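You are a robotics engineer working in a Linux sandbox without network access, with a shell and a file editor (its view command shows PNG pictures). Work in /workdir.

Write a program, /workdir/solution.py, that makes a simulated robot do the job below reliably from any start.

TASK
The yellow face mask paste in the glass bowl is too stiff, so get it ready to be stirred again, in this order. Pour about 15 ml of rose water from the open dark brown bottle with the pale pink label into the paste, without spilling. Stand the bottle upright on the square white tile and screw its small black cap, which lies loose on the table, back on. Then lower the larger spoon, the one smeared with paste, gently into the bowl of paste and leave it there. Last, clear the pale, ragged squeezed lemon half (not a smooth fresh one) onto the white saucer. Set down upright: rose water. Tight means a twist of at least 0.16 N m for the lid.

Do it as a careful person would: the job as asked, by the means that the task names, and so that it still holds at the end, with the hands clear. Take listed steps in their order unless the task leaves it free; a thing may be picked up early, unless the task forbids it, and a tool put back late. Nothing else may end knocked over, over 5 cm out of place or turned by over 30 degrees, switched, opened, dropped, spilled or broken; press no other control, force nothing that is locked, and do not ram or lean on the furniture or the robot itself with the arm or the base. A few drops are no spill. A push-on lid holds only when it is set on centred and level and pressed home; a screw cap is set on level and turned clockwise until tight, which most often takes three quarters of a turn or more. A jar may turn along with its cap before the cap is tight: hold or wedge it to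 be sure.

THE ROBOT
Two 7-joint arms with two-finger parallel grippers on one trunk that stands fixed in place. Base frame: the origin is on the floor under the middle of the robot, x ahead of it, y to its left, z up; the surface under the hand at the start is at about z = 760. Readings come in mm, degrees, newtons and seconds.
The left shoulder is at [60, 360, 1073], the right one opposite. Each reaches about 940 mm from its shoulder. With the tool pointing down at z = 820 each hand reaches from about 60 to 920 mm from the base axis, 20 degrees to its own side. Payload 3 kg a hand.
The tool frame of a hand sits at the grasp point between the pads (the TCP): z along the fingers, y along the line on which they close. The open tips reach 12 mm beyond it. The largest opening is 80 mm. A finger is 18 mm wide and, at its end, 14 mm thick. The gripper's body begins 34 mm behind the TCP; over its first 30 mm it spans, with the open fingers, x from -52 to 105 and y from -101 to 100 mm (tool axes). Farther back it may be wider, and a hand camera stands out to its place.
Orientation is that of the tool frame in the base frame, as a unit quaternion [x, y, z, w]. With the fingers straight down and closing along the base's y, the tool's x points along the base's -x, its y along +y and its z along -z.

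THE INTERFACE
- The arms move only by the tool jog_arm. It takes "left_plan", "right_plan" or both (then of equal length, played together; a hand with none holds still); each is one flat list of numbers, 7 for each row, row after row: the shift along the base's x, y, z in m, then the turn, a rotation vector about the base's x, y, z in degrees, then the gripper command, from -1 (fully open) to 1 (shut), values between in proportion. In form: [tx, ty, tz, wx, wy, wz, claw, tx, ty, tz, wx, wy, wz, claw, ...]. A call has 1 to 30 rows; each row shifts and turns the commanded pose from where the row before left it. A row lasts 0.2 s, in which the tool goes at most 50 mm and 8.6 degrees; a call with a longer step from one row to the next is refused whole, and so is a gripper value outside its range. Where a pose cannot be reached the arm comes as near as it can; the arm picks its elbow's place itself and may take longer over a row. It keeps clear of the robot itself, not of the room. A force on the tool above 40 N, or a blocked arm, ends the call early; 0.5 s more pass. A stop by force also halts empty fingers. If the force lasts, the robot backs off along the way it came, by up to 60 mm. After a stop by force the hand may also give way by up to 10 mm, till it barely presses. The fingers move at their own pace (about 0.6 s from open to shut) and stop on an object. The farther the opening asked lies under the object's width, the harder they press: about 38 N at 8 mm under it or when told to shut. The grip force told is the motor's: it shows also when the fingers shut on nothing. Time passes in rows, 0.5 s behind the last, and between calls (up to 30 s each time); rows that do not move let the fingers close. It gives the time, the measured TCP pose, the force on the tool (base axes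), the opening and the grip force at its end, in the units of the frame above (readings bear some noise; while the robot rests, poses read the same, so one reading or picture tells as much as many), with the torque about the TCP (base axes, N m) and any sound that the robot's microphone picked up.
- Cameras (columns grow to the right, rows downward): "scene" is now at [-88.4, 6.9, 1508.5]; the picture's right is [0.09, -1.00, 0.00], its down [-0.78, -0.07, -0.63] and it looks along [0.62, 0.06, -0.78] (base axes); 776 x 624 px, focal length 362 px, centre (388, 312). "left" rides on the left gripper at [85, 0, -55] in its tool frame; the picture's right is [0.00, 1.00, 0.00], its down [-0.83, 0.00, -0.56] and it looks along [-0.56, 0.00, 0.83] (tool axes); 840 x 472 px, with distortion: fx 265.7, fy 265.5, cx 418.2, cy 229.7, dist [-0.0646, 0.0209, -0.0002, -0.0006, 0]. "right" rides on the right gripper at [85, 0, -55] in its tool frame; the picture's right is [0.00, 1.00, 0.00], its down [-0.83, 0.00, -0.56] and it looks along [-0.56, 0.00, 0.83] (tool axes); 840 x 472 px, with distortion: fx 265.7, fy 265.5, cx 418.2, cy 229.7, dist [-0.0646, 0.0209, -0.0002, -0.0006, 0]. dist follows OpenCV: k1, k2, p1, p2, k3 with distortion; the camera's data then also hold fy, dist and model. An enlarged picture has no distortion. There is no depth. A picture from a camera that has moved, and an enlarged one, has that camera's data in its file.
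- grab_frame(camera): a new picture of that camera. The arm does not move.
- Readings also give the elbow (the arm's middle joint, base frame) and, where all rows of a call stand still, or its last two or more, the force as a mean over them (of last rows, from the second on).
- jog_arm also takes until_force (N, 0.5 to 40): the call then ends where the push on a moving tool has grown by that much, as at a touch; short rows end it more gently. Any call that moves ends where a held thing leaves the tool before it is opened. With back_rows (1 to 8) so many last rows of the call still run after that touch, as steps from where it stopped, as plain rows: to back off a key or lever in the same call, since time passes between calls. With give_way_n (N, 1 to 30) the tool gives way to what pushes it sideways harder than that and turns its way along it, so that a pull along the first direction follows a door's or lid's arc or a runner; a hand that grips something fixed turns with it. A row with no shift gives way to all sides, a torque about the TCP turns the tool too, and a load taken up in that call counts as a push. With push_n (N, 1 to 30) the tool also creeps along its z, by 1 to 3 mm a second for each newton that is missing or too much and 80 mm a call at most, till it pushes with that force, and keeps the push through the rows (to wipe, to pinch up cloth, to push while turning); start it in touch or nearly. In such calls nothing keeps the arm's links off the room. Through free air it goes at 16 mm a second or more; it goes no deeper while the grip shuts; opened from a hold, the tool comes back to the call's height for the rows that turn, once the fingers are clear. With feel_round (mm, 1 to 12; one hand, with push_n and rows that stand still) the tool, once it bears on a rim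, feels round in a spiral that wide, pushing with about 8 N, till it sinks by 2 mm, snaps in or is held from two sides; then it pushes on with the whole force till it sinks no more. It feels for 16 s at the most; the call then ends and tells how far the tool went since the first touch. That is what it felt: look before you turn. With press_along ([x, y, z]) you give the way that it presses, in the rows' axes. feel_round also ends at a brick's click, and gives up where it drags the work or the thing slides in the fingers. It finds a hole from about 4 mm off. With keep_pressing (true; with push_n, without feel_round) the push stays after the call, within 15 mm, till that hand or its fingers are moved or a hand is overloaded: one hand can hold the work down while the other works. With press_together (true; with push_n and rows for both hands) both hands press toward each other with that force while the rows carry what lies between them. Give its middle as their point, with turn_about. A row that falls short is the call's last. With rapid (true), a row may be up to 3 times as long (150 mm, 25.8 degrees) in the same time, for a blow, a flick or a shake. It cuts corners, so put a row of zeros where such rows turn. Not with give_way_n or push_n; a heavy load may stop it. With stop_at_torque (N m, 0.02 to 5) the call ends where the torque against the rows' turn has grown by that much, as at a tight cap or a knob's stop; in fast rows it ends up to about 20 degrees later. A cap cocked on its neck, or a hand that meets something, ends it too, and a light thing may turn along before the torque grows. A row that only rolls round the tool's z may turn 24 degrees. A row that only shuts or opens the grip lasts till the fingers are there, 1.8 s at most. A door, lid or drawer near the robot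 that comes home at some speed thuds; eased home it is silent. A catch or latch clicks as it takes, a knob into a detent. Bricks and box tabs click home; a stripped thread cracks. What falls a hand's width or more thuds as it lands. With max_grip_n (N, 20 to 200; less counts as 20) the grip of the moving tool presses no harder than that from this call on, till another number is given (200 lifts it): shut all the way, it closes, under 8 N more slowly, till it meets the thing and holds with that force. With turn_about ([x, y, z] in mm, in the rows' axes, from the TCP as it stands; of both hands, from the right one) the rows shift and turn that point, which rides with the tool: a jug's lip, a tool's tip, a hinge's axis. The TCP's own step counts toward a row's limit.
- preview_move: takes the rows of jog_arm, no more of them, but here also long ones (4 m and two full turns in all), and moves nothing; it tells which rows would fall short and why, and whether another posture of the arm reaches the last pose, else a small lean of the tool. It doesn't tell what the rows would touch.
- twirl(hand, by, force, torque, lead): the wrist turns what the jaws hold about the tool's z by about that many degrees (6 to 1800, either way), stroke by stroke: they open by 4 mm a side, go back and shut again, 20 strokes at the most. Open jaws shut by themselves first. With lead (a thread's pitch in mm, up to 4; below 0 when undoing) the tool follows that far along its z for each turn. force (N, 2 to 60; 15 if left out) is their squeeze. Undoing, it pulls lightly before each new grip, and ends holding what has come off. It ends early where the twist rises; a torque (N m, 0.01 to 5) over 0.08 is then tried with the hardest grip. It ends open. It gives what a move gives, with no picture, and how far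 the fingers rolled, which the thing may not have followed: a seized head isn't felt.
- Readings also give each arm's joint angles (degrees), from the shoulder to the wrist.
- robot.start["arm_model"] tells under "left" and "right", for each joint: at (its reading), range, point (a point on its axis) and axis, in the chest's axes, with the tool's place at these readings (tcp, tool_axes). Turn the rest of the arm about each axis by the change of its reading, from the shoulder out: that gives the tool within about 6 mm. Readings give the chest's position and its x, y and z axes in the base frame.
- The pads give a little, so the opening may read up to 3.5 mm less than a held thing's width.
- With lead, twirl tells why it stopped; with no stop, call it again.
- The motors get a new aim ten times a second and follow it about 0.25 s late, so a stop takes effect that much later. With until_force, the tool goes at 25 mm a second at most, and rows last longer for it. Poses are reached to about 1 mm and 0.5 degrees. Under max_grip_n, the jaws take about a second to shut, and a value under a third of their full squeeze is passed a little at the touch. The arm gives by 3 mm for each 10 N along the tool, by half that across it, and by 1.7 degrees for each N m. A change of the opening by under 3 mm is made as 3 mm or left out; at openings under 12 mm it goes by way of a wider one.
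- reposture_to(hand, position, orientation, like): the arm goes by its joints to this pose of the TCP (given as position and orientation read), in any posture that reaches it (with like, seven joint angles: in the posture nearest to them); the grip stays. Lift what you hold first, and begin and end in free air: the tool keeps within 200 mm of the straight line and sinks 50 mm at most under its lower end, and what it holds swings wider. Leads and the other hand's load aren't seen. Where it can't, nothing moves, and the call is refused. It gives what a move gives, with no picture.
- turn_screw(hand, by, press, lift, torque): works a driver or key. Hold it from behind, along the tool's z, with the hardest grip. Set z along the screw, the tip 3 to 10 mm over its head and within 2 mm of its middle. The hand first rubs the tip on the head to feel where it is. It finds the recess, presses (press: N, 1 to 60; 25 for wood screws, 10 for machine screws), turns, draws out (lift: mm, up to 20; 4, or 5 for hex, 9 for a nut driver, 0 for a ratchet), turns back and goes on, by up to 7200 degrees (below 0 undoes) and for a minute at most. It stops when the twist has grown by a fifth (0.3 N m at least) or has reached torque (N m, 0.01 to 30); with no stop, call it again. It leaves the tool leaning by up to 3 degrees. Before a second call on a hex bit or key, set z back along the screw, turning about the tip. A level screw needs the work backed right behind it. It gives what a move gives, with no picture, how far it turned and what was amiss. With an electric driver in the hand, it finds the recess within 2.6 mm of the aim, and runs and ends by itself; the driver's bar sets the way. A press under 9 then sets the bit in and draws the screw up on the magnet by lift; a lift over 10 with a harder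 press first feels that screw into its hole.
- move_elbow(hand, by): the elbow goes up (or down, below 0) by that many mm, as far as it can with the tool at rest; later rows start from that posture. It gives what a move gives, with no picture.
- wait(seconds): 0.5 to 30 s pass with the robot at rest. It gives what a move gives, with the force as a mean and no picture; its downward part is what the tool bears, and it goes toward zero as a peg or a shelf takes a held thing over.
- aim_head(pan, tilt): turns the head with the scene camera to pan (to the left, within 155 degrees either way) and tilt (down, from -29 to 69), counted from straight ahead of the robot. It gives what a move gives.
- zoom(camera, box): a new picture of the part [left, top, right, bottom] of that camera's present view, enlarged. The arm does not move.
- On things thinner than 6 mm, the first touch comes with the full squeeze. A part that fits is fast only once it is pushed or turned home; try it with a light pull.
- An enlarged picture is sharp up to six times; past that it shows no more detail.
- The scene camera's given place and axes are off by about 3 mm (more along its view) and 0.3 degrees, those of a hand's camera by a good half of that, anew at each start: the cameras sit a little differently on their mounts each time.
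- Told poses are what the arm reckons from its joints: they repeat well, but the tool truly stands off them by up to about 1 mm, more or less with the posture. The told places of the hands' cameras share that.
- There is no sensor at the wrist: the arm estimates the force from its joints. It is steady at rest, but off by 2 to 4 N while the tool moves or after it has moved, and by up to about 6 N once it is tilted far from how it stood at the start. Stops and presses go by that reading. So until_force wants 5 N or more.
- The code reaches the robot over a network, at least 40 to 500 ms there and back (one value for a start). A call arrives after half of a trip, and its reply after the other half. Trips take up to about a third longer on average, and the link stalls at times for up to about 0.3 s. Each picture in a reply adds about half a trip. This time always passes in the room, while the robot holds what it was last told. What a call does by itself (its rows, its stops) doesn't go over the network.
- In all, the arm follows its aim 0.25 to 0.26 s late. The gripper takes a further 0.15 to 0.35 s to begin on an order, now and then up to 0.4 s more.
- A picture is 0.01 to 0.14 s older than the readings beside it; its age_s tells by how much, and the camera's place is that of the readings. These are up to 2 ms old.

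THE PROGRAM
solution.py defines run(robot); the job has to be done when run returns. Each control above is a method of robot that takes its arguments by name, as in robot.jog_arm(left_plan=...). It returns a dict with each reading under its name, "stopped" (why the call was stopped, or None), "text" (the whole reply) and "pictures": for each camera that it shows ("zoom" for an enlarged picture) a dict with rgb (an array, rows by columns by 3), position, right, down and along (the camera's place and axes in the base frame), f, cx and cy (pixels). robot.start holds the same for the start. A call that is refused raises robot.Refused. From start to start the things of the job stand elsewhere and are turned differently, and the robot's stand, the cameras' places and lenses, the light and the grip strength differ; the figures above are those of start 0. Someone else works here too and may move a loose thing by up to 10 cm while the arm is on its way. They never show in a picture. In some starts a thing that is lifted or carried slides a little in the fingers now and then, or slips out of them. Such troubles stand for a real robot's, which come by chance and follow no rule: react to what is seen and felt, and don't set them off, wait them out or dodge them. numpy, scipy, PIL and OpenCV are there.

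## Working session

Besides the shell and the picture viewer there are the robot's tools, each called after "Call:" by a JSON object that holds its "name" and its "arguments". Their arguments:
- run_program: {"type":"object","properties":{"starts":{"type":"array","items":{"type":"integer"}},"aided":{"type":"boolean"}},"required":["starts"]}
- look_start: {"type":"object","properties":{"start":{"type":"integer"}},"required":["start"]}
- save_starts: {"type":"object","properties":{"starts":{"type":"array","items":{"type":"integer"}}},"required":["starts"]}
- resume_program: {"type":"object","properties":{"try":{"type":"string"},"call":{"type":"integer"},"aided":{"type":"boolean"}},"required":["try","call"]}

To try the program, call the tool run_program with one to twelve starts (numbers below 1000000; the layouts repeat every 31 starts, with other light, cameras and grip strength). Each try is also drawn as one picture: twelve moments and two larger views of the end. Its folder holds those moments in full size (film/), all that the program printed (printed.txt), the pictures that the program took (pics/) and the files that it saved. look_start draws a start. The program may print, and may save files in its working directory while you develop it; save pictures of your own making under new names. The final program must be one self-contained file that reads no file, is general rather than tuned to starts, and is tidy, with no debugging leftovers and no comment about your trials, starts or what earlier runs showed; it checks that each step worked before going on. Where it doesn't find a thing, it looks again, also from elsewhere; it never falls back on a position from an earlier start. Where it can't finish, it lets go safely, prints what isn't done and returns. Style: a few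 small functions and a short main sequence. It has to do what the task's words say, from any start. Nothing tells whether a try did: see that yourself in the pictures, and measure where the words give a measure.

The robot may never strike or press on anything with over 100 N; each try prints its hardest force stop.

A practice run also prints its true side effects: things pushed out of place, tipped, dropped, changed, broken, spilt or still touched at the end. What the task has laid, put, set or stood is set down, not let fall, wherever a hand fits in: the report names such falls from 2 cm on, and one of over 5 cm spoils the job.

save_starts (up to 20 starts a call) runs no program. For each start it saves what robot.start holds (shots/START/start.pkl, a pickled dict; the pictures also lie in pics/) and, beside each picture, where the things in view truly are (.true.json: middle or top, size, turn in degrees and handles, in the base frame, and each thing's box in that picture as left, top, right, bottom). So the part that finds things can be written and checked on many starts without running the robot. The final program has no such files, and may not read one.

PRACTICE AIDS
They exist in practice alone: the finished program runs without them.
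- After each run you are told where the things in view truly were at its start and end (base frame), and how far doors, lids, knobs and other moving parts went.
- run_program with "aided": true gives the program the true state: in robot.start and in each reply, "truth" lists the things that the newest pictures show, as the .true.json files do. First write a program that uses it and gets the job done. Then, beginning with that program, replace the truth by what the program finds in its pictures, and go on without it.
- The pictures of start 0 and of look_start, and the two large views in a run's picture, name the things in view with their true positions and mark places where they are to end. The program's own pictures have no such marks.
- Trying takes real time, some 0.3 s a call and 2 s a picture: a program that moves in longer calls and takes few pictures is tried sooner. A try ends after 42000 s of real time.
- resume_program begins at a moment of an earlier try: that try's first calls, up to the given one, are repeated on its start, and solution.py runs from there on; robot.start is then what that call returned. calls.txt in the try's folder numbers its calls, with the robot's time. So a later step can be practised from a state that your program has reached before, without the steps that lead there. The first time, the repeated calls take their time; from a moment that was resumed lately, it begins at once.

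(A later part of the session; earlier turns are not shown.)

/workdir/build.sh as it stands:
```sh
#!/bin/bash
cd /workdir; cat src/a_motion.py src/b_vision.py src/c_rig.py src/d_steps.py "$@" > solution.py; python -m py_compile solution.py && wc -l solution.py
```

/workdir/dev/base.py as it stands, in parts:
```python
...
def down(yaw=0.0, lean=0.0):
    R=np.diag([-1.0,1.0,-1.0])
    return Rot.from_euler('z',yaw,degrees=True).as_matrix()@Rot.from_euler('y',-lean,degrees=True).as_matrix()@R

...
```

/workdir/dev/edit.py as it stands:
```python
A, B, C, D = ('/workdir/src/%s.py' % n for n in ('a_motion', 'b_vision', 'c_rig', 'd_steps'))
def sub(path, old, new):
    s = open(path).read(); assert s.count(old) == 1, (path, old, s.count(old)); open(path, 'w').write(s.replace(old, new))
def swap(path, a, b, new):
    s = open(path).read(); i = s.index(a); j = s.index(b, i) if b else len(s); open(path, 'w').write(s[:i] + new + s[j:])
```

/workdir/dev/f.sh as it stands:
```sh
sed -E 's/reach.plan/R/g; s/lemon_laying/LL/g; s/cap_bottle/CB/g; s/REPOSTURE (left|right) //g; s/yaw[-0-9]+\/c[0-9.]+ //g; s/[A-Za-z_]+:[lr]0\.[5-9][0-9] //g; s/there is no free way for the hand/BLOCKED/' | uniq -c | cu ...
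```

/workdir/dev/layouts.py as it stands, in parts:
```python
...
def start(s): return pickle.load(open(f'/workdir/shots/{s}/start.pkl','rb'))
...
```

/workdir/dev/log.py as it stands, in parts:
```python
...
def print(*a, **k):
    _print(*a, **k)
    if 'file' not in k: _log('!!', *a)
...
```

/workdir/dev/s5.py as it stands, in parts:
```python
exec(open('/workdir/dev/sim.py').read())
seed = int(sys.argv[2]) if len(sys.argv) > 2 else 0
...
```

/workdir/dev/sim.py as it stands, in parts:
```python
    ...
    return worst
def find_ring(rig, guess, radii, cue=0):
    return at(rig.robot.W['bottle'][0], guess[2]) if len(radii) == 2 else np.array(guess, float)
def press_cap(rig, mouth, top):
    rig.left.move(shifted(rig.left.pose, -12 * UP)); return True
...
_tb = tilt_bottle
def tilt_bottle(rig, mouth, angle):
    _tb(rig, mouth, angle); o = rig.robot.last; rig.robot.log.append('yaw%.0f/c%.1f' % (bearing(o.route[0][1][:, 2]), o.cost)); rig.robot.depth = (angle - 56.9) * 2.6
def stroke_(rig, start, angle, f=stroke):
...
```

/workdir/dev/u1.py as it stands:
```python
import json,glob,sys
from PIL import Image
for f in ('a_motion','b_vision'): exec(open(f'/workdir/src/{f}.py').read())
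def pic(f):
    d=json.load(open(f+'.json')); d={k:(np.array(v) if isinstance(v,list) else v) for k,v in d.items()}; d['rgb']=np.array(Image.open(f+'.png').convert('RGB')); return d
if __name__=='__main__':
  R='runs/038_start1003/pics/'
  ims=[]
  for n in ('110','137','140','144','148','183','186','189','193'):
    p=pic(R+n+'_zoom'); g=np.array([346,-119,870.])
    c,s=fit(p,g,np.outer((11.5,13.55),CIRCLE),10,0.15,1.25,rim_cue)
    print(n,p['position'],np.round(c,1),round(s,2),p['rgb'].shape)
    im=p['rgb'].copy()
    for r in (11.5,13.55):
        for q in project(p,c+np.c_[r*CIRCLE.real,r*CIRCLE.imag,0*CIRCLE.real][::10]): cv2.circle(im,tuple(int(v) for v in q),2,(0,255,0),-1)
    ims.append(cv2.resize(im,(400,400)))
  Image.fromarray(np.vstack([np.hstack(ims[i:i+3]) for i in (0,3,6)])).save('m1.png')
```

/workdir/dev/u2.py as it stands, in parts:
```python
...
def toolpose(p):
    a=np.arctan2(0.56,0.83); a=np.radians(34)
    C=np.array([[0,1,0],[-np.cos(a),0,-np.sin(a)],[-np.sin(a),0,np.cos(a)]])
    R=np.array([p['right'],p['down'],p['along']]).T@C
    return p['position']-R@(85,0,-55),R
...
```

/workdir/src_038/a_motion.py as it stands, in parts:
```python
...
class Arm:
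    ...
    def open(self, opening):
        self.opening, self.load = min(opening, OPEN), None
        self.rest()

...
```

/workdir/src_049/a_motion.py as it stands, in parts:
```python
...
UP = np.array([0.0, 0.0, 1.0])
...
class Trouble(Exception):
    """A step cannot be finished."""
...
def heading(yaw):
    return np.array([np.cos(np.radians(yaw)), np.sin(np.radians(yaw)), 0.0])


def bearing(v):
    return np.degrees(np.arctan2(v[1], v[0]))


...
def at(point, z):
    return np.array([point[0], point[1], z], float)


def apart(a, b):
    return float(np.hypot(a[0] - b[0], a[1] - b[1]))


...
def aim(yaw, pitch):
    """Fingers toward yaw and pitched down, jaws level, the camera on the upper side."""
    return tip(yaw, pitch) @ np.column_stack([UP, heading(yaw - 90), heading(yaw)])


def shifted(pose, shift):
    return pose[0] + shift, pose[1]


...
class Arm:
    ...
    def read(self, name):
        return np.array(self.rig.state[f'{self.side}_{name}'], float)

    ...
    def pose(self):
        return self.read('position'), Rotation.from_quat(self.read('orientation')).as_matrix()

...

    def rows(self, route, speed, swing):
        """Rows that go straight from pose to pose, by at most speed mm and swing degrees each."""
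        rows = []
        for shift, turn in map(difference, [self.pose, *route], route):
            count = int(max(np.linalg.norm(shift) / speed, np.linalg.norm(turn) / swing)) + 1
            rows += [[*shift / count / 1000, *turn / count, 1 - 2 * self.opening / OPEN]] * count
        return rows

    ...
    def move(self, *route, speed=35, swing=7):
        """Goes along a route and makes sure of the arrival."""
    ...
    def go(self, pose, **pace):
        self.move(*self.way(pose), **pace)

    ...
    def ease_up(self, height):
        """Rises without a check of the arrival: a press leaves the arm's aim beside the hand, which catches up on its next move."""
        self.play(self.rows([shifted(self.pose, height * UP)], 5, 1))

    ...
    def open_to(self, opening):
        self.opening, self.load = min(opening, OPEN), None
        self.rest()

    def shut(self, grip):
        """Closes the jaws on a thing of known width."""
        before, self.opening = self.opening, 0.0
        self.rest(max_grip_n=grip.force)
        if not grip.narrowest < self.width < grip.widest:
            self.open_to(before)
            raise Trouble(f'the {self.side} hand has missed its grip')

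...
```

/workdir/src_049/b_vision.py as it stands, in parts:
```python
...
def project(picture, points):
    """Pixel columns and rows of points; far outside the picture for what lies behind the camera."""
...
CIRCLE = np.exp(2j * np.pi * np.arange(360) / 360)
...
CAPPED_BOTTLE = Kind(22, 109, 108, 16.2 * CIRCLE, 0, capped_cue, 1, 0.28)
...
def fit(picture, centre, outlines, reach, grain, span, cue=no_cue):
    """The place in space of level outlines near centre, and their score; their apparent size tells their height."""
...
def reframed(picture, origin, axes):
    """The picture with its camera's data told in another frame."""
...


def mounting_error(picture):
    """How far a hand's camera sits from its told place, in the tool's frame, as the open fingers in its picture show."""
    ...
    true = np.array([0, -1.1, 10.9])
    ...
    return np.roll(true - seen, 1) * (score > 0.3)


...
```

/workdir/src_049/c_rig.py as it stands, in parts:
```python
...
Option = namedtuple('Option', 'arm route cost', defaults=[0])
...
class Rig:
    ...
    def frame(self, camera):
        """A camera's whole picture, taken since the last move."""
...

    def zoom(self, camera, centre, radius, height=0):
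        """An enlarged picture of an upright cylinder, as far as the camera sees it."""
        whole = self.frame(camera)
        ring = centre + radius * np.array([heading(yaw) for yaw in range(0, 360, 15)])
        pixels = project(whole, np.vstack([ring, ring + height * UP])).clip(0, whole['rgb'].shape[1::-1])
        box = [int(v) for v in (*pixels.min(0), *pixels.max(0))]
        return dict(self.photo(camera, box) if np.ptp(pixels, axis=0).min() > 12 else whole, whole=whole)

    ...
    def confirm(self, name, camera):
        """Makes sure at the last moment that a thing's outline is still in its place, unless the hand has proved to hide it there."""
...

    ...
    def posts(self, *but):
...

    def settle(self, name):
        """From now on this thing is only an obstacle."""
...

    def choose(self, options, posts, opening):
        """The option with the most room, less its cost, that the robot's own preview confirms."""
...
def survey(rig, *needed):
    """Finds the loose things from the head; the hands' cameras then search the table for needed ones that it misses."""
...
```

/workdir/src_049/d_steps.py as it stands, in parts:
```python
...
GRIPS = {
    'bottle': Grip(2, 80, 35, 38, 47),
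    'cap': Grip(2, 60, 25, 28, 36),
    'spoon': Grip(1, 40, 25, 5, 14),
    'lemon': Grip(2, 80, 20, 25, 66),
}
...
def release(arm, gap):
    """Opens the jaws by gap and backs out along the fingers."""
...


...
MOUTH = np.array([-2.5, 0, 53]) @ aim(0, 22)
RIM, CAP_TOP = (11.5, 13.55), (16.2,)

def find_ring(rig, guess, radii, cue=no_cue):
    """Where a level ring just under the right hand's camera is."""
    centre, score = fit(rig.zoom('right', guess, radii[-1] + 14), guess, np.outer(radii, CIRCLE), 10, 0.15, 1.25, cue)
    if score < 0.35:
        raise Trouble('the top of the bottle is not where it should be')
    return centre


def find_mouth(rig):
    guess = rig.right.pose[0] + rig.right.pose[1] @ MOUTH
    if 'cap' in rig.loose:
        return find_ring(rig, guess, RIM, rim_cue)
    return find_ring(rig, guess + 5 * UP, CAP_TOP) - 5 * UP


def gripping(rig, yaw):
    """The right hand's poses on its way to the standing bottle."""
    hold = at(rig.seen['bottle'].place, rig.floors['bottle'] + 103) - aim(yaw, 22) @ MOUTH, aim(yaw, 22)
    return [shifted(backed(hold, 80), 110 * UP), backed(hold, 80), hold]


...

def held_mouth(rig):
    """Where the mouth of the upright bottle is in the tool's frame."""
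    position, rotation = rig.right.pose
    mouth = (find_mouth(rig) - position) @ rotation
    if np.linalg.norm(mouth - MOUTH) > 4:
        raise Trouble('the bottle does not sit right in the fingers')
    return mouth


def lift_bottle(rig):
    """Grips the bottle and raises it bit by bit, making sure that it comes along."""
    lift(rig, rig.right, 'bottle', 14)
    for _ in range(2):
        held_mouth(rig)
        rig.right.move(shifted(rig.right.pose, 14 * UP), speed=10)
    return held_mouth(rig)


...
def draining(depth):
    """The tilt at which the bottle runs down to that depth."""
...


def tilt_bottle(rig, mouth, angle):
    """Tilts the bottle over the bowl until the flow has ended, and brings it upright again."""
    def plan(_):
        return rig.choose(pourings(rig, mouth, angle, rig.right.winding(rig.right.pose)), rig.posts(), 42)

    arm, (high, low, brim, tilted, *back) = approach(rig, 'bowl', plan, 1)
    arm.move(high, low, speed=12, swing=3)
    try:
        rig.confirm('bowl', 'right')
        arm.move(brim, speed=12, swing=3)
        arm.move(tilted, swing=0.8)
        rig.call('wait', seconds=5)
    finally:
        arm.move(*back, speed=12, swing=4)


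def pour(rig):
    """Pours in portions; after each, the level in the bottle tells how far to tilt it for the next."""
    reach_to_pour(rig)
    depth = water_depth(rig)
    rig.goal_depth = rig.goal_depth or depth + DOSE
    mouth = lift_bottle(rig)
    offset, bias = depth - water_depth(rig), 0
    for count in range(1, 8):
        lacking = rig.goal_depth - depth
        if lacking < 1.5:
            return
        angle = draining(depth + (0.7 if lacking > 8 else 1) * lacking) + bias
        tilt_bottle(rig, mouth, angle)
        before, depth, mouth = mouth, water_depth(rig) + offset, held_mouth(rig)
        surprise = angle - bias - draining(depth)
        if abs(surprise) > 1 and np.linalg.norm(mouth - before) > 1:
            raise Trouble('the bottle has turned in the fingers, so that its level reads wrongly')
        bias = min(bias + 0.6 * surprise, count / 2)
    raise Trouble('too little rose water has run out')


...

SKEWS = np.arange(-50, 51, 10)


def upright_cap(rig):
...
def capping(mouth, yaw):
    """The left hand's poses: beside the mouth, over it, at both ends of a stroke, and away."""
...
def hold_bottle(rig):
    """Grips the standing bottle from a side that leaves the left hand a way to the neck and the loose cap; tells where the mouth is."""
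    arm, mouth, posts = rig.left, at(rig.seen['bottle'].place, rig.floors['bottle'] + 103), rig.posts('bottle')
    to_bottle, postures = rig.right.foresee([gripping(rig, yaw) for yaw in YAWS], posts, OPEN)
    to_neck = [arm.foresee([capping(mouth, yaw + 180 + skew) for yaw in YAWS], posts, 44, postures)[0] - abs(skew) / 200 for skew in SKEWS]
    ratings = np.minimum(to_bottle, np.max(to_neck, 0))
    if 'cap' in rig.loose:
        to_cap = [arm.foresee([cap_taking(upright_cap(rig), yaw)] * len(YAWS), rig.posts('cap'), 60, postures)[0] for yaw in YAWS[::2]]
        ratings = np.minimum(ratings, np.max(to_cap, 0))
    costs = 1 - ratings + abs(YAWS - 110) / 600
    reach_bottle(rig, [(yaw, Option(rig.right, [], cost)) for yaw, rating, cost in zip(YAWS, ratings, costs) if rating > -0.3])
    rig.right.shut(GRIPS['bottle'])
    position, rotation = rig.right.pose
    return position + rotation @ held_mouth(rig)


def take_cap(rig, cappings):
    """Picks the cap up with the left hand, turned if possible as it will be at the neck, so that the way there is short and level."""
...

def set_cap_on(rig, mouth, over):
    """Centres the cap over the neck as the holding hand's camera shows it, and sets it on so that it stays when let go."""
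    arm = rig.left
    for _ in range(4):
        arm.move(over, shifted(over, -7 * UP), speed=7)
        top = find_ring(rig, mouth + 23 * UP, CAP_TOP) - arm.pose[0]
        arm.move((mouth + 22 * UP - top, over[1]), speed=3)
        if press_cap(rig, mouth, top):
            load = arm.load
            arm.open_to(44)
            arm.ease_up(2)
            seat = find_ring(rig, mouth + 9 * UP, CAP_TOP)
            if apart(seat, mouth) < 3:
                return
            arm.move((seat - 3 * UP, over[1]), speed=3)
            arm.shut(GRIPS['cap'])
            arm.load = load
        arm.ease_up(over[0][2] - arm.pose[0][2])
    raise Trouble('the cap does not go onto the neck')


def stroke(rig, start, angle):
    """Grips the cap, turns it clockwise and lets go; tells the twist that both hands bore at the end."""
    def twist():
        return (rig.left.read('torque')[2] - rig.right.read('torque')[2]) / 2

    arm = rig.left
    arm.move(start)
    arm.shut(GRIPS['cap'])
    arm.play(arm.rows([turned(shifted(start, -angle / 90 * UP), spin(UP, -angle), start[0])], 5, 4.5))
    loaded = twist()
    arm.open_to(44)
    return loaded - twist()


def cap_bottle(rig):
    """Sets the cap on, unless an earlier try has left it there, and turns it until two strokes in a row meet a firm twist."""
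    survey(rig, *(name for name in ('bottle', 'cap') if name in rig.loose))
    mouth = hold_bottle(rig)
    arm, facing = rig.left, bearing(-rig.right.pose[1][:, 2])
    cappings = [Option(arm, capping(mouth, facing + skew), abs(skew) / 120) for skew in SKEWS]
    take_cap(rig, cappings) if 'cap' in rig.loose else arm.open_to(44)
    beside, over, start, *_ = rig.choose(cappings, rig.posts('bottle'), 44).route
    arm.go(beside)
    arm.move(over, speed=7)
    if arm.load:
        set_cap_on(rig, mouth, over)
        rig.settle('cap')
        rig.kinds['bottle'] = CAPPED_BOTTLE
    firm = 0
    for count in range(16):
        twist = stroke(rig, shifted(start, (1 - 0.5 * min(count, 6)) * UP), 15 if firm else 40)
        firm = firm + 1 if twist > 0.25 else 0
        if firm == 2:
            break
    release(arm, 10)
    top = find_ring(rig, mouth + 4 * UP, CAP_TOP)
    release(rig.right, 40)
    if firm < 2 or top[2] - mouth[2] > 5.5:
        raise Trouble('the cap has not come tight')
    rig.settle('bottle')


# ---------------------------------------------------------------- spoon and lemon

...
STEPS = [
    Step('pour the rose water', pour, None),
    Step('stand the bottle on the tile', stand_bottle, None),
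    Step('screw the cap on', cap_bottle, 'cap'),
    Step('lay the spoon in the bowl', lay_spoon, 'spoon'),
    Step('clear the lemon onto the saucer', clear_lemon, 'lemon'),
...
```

```bash
cd /workdir && grep -n "whole" src/b_vision.py; python - <<'E'
exec(open('dev/edit.py').read())
sub(A, '''    def rows(self, route, speed, swing):''', '''    def point(self, offset):
        """Where a point that rides with the tool is now."""
        return self.pose[0] + self.pose[1] @ offset

    def rows(self, route, speed, swing):''')
sub(C, '''    def zoom(self, camera, centre, radius, height=0):
        """An enlarged picture of an upright cylinder, as far as the camera sees it."""
        whole = self.frame(camera)
        ring = centre + radius * np.array([heading(yaw) for yaw in range(0, 360, 15)])
        pixels = project(whole, np.vstack([ring, ring + height * UP]))''', '''    def zoom(self, camera, centre, radius, height=0, axes=np.eye(3)):
        """An enlarged picture of a cylinder, as far as the camera sees it."""
        whole = self.frame(camera)
        ring = centre + radius * np.array([axes @ heading(yaw) for yaw in range(0, 360, 15)])
        pixels = project(whole, np.vstack([ring, ring + height * axes[:, 2]]))''')
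swap(D, 'def find_ring(', 'def gripping(', '''def find_ring(rig, guess, radii, cue=no_cue):
    """Where a ring before the right hand's camera is, which lies square to a bottle in that hand."""
    axes = rig.right.pose[1] @ aim(0, 22).T
    picture = reframed(rig.zoom('right', guess, radii[-1] + 14, axes=axes), guess, axes)
    offset, score = fit(picture, np.zeros(3), np.outer(radii, CIRCLE), 10, 0.15, 1.25, cue)
    if score < 0.35:
        raise Trouble('the top of the bottle is not where it should be')
    return guess + axes @ offset


def find_mouth(rig):
    guess = rig.right.point(MOUTH)
    if 'cap' in rig.loose:
        return find_ring(rig, guess, RIM, rim_cue)
    return find_ring(rig, guess + 5 * UP, CAP_TOP) - 5 * UP


''')
swap(D, 'def held_mouth(', 'def lift_bottle(', '''def held_mouth(rig, expected=MOUTH, leeway=4):
    """Where the bottle's mouth is in the tool's frame."""
    position, rotation = rig.right.pose
    mouth = (find_mouth(rig) - position) @ rotation
    if np.linalg.norm(mouth - expected) > leeway:
        raise Trouble('the bottle does not sit right in the fingers')
    return mouth


''')
sub(D, '''def tilt_bottle(rig, mouth, angle):
    """Tilts the bottle over the bowl until the flow has ended, and brings it upright again."""''', '''def tilt_bottle(rig, mouth, angle, leeway):
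    """Tilts the bottle over the bowl until the flow has ended, unless it has slid by more than leeway, and brings it upright again."""''')
sub(D, '''        rig.confirm('bowl', 'right')
        arm.move(brim, speed=12, swing=3)
''', '''        held_mouth(rig, mouth, leeway)
        rig.confirm('bowl', 'right')
        arm.move(brim, speed=12, swing=3)
        held_mouth(rig, mouth, leeway)
''')
sub(D, '''        angle = draining(depth + (0.7 if lacking > 8 else 1) * lacking) + bias
        tilt_bottle(rig, mouth, angle)
''', '''        reserve = 0.3 * lacking if lacking > 8 else 0
        angle = draining(rig.goal_depth - reserve) + bias
        tilt_bottle(rig, mouth, angle, 1 + reserve / 3)
''')
sub(D, '''    """Grips the standing bottle from a side that leaves the left hand a way to the neck and the loose cap; tells where the mouth is."""''',
 '''    """Grips the standing bottle from a side that leaves the left hand a way to the neck and the loose cap."""''')
sub(D, '''    rig.right.shut(GRIPS['bottle'])
    position, rotation = rig.right.pose
    return position + rotation @ held_mouth(rig)
''', '''    rig.right.shut(GRIPS['bottle'])
''')
swap(D, 'def set_cap_on(', 'def stroke(', '''def seat_cap(rig, held, over):
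    """Centres the cap over the neck as the holding hand's camera shows it, and sets it on; tells whether it stays there when let go."""
    arm, load = rig.left, rig.left.load
    arm.move(over, shifted(over, -7 * UP), speed=7)
    mouth = rig.right.point(held)
    top = find_ring(rig, mouth + 23 * UP, CAP_TOP) - arm.pose[0]
    arm.move((mouth + 22 * UP - top, over[1]), speed=3)
    if press_cap(rig, mouth, top):
        arm.open_to(44)
        arm.ease_up(2)
        seat = find_ring(rig, mouth + 9 * UP, CAP_TOP)
        if apart(seat, rig.right.point(held)) < 3:
            return True
        arm.move((seat - 3 * UP, over[1]), speed=3)
        arm.shut(GRIPS['cap'])
        arm.load = load
    arm.ease_up(over[0][2] - arm.pose[0][2])
    return False


def set_cap_on(rig, held, beside, over):
    """Gets the cap seated; failing that, the hand leaves sideways, since the other hand's camera is overhead."""
    try:
        if not any(seat_cap(rig, held, over) for _ in range(4)):
            raise Trouble('the cap does not go onto the neck')
    except Trouble:
        rig.left.move(over, beside, speed=7)
        raise
    rig.settle('cap')
    rig.kinds['bottle'] = CAPPED_BOTTLE


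''')
swap(D, 'def cap_bottle(', '# ---------------------------------------------------------------- spoon', '''def tighten(rig, start):
    """Turns the cap stroke by stroke; tells whether two in a row have met a firm twist."""
    firm = False
    for count in range(16):
        twist = stroke(rig, shifted(start, (1 - 0.5 * min(count, 6)) * UP), 15 if firm else 40)
        if firm and twist > TIGHT:
            return True
        firm = twist > TIGHT
    return False


def cap_bottle(rig):
    """Holds the bottle, sets the cap on unless it is there already, and screws it down."""
    survey(rig, *(name for name in ('bottle', 'cap') if name in rig.loose))
    hold_bottle(rig)
    arm, held, facing = rig.left, held_mouth(rig), bearing(-rig.right.pose[1][:, 2])
    cappings = [Option(arm, capping(rig.right.point(held), facing + skew), abs(skew) / 120) for skew in SKEWS]
    if 'cap' in rig.loose:
        take_cap(rig, cappings)
    else:
        arm.open_to(44)
    beside, over, start, *_ = rig.choose(cappings, rig.posts('bottle'), 44).route
    arm.go(beside)
    arm.move(over, speed=7)
    if arm.load:
        set_cap_on(rig, held, beside, over)
    mouth = at(rig.right.point(held), start[0][2])
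    tight = tighten(rig, (mouth, start[1]))
    release(arm, 10)
    top = find_ring(rig, mouth + 4 * UP, CAP_TOP)
    release(rig.right, 40)
    if not tight or top[2] - mouth[2] > 5.5:
        raise Trouble('the cap has not come tight')
    rig.settle('bottle')


''')
sub(D, "SKEWS = np.arange(-50, 51, 10)\n", "SKEWS = np.arange(-50, 51, 10)\nTIGHT = 0.25\n")
s=open('dev/sim.py').read().replace("def tilt_bottle(rig, mouth, angle):\n    _tb(rig, mouth, angle)","def tilt_bottle(rig, mouth, angle, lee):\n    _tb(rig, mouth, angle, 999)")
open('dev/sim.py','w').write(s)
E
./build.sh; python dev/unused.py; timeout 300 python dev/s5.py 13,3 | bash dev/f.sh
cat > dev/x8.py <<'E'


_seat, _held, _stroke, _count = seat_cap, held_mouth, stroke, []


def seat_cap(rig, held, over):
    _count.append(1)
    if len(_count) == 1:
        rig.left.move(over, shifted(over, -7 * UP), speed=7)
        raise Trouble('test interruption')
    before = rig.right.point(held)
    done = _seat(rig, held, over)
    print('seated', done, (rig.right.point(held) - before).round(1))
    return done


def held_mouth(rig, expected=MOUTH, leeway=4):
    mouth = _held(rig, expected, leeway)
    if leeway != 4:
        print('slide', (aim(0, 22) @ (mouth - expected)).round(1), round(leeway, 1))
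    return mouth


def stroke(rig, start, angle):
    twist = _stroke(rig, start, angle)
    print('%.2f' % twist, end=' ')
    return twist


del STEPS[3:]
E
./build.sh dev/x8.py
```

```text
69:    """Where a layer is yellow. Pale things often burn out in an enlarged picture, so the whole one counts too."""
70:    red, green, blue = np.moveaxis([view.layer(height), view.layer(height, view.picture['whole'])], -1, 0)
1352 solution.py
longest line 140 over 140: 0 longest function 22
[]
 1 13 R:l0.46 
 1 3 
1382 solution.py
```

Call:
{"name": "run_program", "arguments": {"starts": [1063,1067]}}

```text
start 1063: the program ran to its end; ended at 437 s after 273 calls; force stops 0; side effects: none; picture: runs/050_start1063/film.png
truly, at the start (base frame, mm): rose water bottle middle [557.0, -31.0, 811.0], turned -62.0 degrees; glass mixing bowl middle [852.0, -106.0, 784.0], turned -126.0 degrees; white test tile middle [475.0, -225.0, 763.0], turned 71.0 degrees; dessert spoon middle [433.0, 155.0, 767.0], turned -142.0 degrees; squeezed lemon half middle [618.0, 75.0, 775.0]; saucer middle [668.0, 268.0, 770.0], turned -10.0 degrees; dial middle [465.0, 435.0, 808.0], turned to 0.0 degrees (shut 0.0, open 355.0); kitchen timer middle [465.0, 435.0, 777.0], turned 70.0 degrees; empty glass bowl middle [625.0, 425.0, 784.0], turned 90.0 degrees; lid middle [440.0, -40.0, 770.0], turned 90.0 degrees; lid middle [615.0, 550.0, 842.0], turned 90.0 degrees
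truly, at the end (base frame, mm): rose water bottle middle [475.0, -225.0, 818.0], turned -93.0 degrees; glass mixing bowl middle [852.0, -106.0, 784.0], turned -126.0 degrees; white test tile middle [475.0, -225.0, 763.0], turned 71.0 degrees; dessert spoon middle [433.0, 155.0, 767.0], turned -142.0 degrees; squeezed lemon half middle [618.0, 75.0, 775.0]; saucer middle [668.0, 268.0, 770.0], turned -10.0 degrees; lid middle [355.0, -505.0, 841.0], turned 110.0 degrees; dial middle [465.0, 435.0, 808.0], turned to 0.0 degrees (shut 0.0, open 355.0); lid middle [360.0, -625.0, 852.0], turned 125.0 degrees; cornflour tub middle [355.0, -505.0, 801.0], turned 110.0 degrees; lid middle [475.0, -225.0, 863.0], turned 160.0 degrees; kitchen timer middle [465.0, 435.0, 777.0], turned 70.0 degrees; lid middle [475.0, -635.0, 829.0], turned 130.0 degrees; lid middle [615.0, 550.0, 842.0], turned 90.0 degrees; teaspoon middle [485.0, -485.0, 767.0], turned 98.0 degrees; honey jar middle [360.0, -625.0, 808.0], turned 125.0 degrees
truly, parts that move: dial turns from 0 (shut) to 355 (open) degrees: 0 at the start, 0 to 0 on the way, 0 at the end; kitchen scale tare button slides from 0 (shut) to 2 (open) mm: -0 at the start, -0 to -0 on the way, -0 at the end
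slide [ 0.2 -0.7  1.1] 2.3
slide [-0.  -0.4  0.2] 2.3
slide [-0.1  0.  -0.6] 1.0
slide [-0.2 -0.1 -0.2] 1.0
Trying to screw the cap on: test interruption
seated True [0.1 0.  0. ]
0.07 -0.03 -0.01 0.09 0.08 0.02 0.66 0.41 Done.

start 1067: the program ran to its end; ended at 578 s after 349 calls; force stops 0; side effects: none; picture: runs/050_start1067/film.png
truly, at the start (base frame, mm): rose water bottle middle [655.0, -112.0, 811.0], turned -118.0 degrees; glass mixing bowl middle [583.0, 106.0, 784.0], turned 90.0 degrees; white test tile middle [533.0, -128.0, 763.0], turned -38.0 degrees; dessert spoon middle [545.0, 301.0, 767.0], turned -54.0 degrees; squeezed lemon half middle [718.0, 125.0, 775.0]; saucer middle [877.0, 80.0, 770.0], turned -98.0 degrees; dial middle [565.0, 485.0, 808.0], turned to 0.0 degrees (shut 0.0, open 355.0); lid middle [540.0, 10.0, 770.0], turned 90.0 degrees; lid middle [455.0, -455.0, 841.0], turned 110.0 degrees; kitchen timer middle [565.0, 485.0, 777.0], turned 70.0 degrees; cornflour tub middle [455.0, -455.0, 801.0], turned 110.0 degrees; teaspoon middle [585.0, -435.0, 767.0], turned 98.0 degrees; empty glass bowl middle [725.0, 475.0, 784.0], turned 90.0 degrees; lid middle [460.0, -575.0, 852.0], turned 125.0 degrees
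truly, at the end (base frame, mm): rose water bottle middle [537.0, -127.0, 818.0], turned -115.0 degrees; glass mixing bowl middle [583.0, 106.0, 784.0], turned 90.0 degrees; white test tile middle [533.0, -128.0, 763.0], turned -38.0 degrees; dessert spoon middle [545.0, 301.0, 767.0], turned -54.0 degrees; squeezed lemon half middle [718.0, 125.0, 775.0]; saucer middle [877.0, 80.0, 770.0], turned -98.0 degrees; lid middle [455.0, -455.0, 841.0], turned 110.0 degrees; lid middle [460.0, -575.0, 852.0], turned 125.0 degrees; cornflour tub middle [455.0, -455.0, 801.0], turned 110.0 degrees; honey jar middle [460.0, -575.0, 808.0], turned 125.0 degrees; dial middle [565.0, 485.0, 808.0], turned to 0.0 degrees (shut 0.0, open 355.0); lid middle [575.0, -585.0, 829.0], turned 130.0 degrees; kitchen timer middle [565.0, 485.0, 777.0], turned 70.0 degrees; teaspoon middle [585.0, -435.0, 767.0], turned 98.0 degrees; turmeric jar middle [575.0, -585.0, 796.0], turned 130.0 degrees; kitchen scale middle [515.0, 635.0, 769.0], turned 90.0 degrees
truly, parts that move: dial turns from 0 (shut) to 355 (open) degrees: 0 at the start, 0 to 0 on the way, 0 at the end
slide [-0.1  0.   0.3] 2.3
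slide [-0.4  0.2 -0.1] 2.3
slide [-0.1  0.   0.4] 1.0
Trying to pour the rose water: the bottle does not sit right in the fingers
slide [0.  0.3 0.1] 1.0
slide [ 0.4 -0.   0.4] 1.0
Trying to screw the cap on: test interruption
seated True [ 3.1 -0.8  0.2]
0.00 0.04 0.04 -0.03 0.12 0.06 0.23 0.32 0.48 Done.
```

```bash
cd /workdir && ./build.sh; timeout 500 python dev/u9.py 050
```

```text
1352 solution.py
1063 51.5 (m9.0) 9.7[w10.7 l0.0] (m12.5) 13.0[w14.3 l0.1] | tile 12.9 ml 15.0
1067 57.6 (m9.0) 6.1[w4.5 l-0.2] | tile 5.7 ml 15.0
```

```bash
cd /workdir && cat > dev/u15.py <<'E'
exec(open('dev/u2.py').read().split("if __name__=='__main__':\n  D")[0])
for run in sorted(sum((glob.glob('runs/%s*'%a) for a in sys.argv[1:]),[])):
    s=pic(run+'/pics/000_right'); e=mounting_error(reframed(s,*toolpose(s))); o=[]; last=None; print(run)
    for f in sorted(glob.glob(run+'/pics/*.png')):
        cam=f[:-4].split('_')[-1]; first=last=='right' and cam=='zoom'; last=cam
        if cam=='right': w=pic(f[:-4])
        if not first: continue
        p=pic(f[:-4]); moved=p['position']-w['position']; pos,R=toolpose(p); p['position']=p['position']+R@e
        A=R@aim(0,22).T; tilt=np.degrees(np.arccos(min(A[2,2],1))); g=pos+R@MOUTH
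        u=project(p,g); h,ww=p['rgb'].shape[:2]
        if tilt<2 and 867<g[2]<873: break
        if abs(u[0]-ww/2)>110 or abs(u[1]-h/2)>110 or (tilt<2 and g[2]<900): continue
        c,sc=fit(reframed(p,g,A),np.zeros(3),np.outer((11.5,13.55),CIRCLE),10,0.15,1.25,rim_cue)
        print('  ',f[-12:-9],'tilt %.0f'%tilt,c.round(1),'%.2f'%sc,'settling',moved.round(1))
E
timeout 500 python dev/u15.py 050
```

```text
runs/050_start1063
   027 tilt 0 [  6.    1.9 -11.7] 0.11 settling [0.  0.1 0. ]
   051 tilt 1 [ 0.5 -0.   0.6] 0.92 settling [ 0.   0.  -0.1]
   055 tilt 1 [ 0.5 -0.1  0.5] 0.92 settling [0. 0. 0.]
   064 tilt 58 [0.5 0.  0.6] 1.00 settling [ 0.2 -0.4  0. ]
   069 tilt 72 [0.5 0.  0.5] 1.01 settling [ 0.  -0.2  0.1]
   077 tilt 0 [ 0.5 -0.   0.5] 0.74 settling [0. 0. 0.]
   087 tilt 59 [0.5 0.  0.7] 0.83 settling [-0.1 -0.1 -0.3]
   092 tilt 74 [0.4 0.  0.6] 0.85 settling [-0.3 -0.1  0.1]
   100 tilt 1 [0.5 0.  0.5] 0.63 settling [0. 0. 0.]
runs/050_start1067
   026 tilt 0 [  6.1 -10.1  -9.4] 0.09 settling [ 0.   0.  -0.2]
   050 tilt 1 [-0.9 -0.1  0.7] 0.72 settling [ 0.   0.  -0.1]
   054 tilt 1 [-0.9 -0.1  0.7] 0.72 settling [0. 0. 0.]
   063 tilt 58 [-0.9 -0.2  0.8] 0.89 settling [-0.1  0.   0. ]
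   068 tilt 72 [-0.9 -0.2  0.8] 0.73 settling [0.  0.  0.1]
   076 tilt 0 [-0.9 -0.3  0.7] 0.65 settling [0. 0. 0.]
   086 tilt 58 [-0.9 -0.3  0.7] 0.76 settling [ 0.   0.1 -0.1]
   091 tilt 74 [-0.9 -0.4  0.7] 0.60 settling [-0.3  0.  -0.2]
   129 tilt 1 [ 2.8  8.8 -7.8] 0.10 settling [ 0.  -0.1  0. ]
   152 tilt 0 [-0.9 -0.5  1. ] 0.60 settling [0.  0.1 0. ]
   155 tilt 0 [-0.9 -0.5  1. ] 0.60 settling [0. 0. 0.]
   164 tilt 58 [-0.9 -0.5  1.1] 0.84 settling [ 0.  -0.1  0.1]
   168 tilt 74 [-0.9 -0.5  1.1] 0.77 settling [0. 0. 0.]
   175 tilt 0 [-0.9 -0.5  1.1] 0.58 settling [0. 0. 0.]
```

```bash
cd /workdir && python - <<'E'
exec(open('dev/edit.py').read())
sub(D, '''    """Where the bottle's mouth is in the tool's frame."""
    position, rotation = rig.right.pose
    mouth = (find_mouth(rig) - position) @ rotation
''', '''    """Where the bottle's mouth is in the tool's frame."""
    seen = find_mouth(rig)
    position, rotation = rig.right.pose  # as read with the picture, for the arm may still be settling
    mouth = (seen - position) @ rotation
''')
E
./build.sh; python dev/unused.py; cp -r src src_051; tail -3 solution.py; md5sum solution.py
```

```text
1353 solution.py
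longest line 140 over 140: 0 longest function 22
[]
        del remaining[0]
    clear_hands(rig)
    print('Not done: ' + '; '.join(step.name for step in remaining) if remaining else 'Done.')
dfd788496cb4ea45164adc204c09f8e8  solution.py
```

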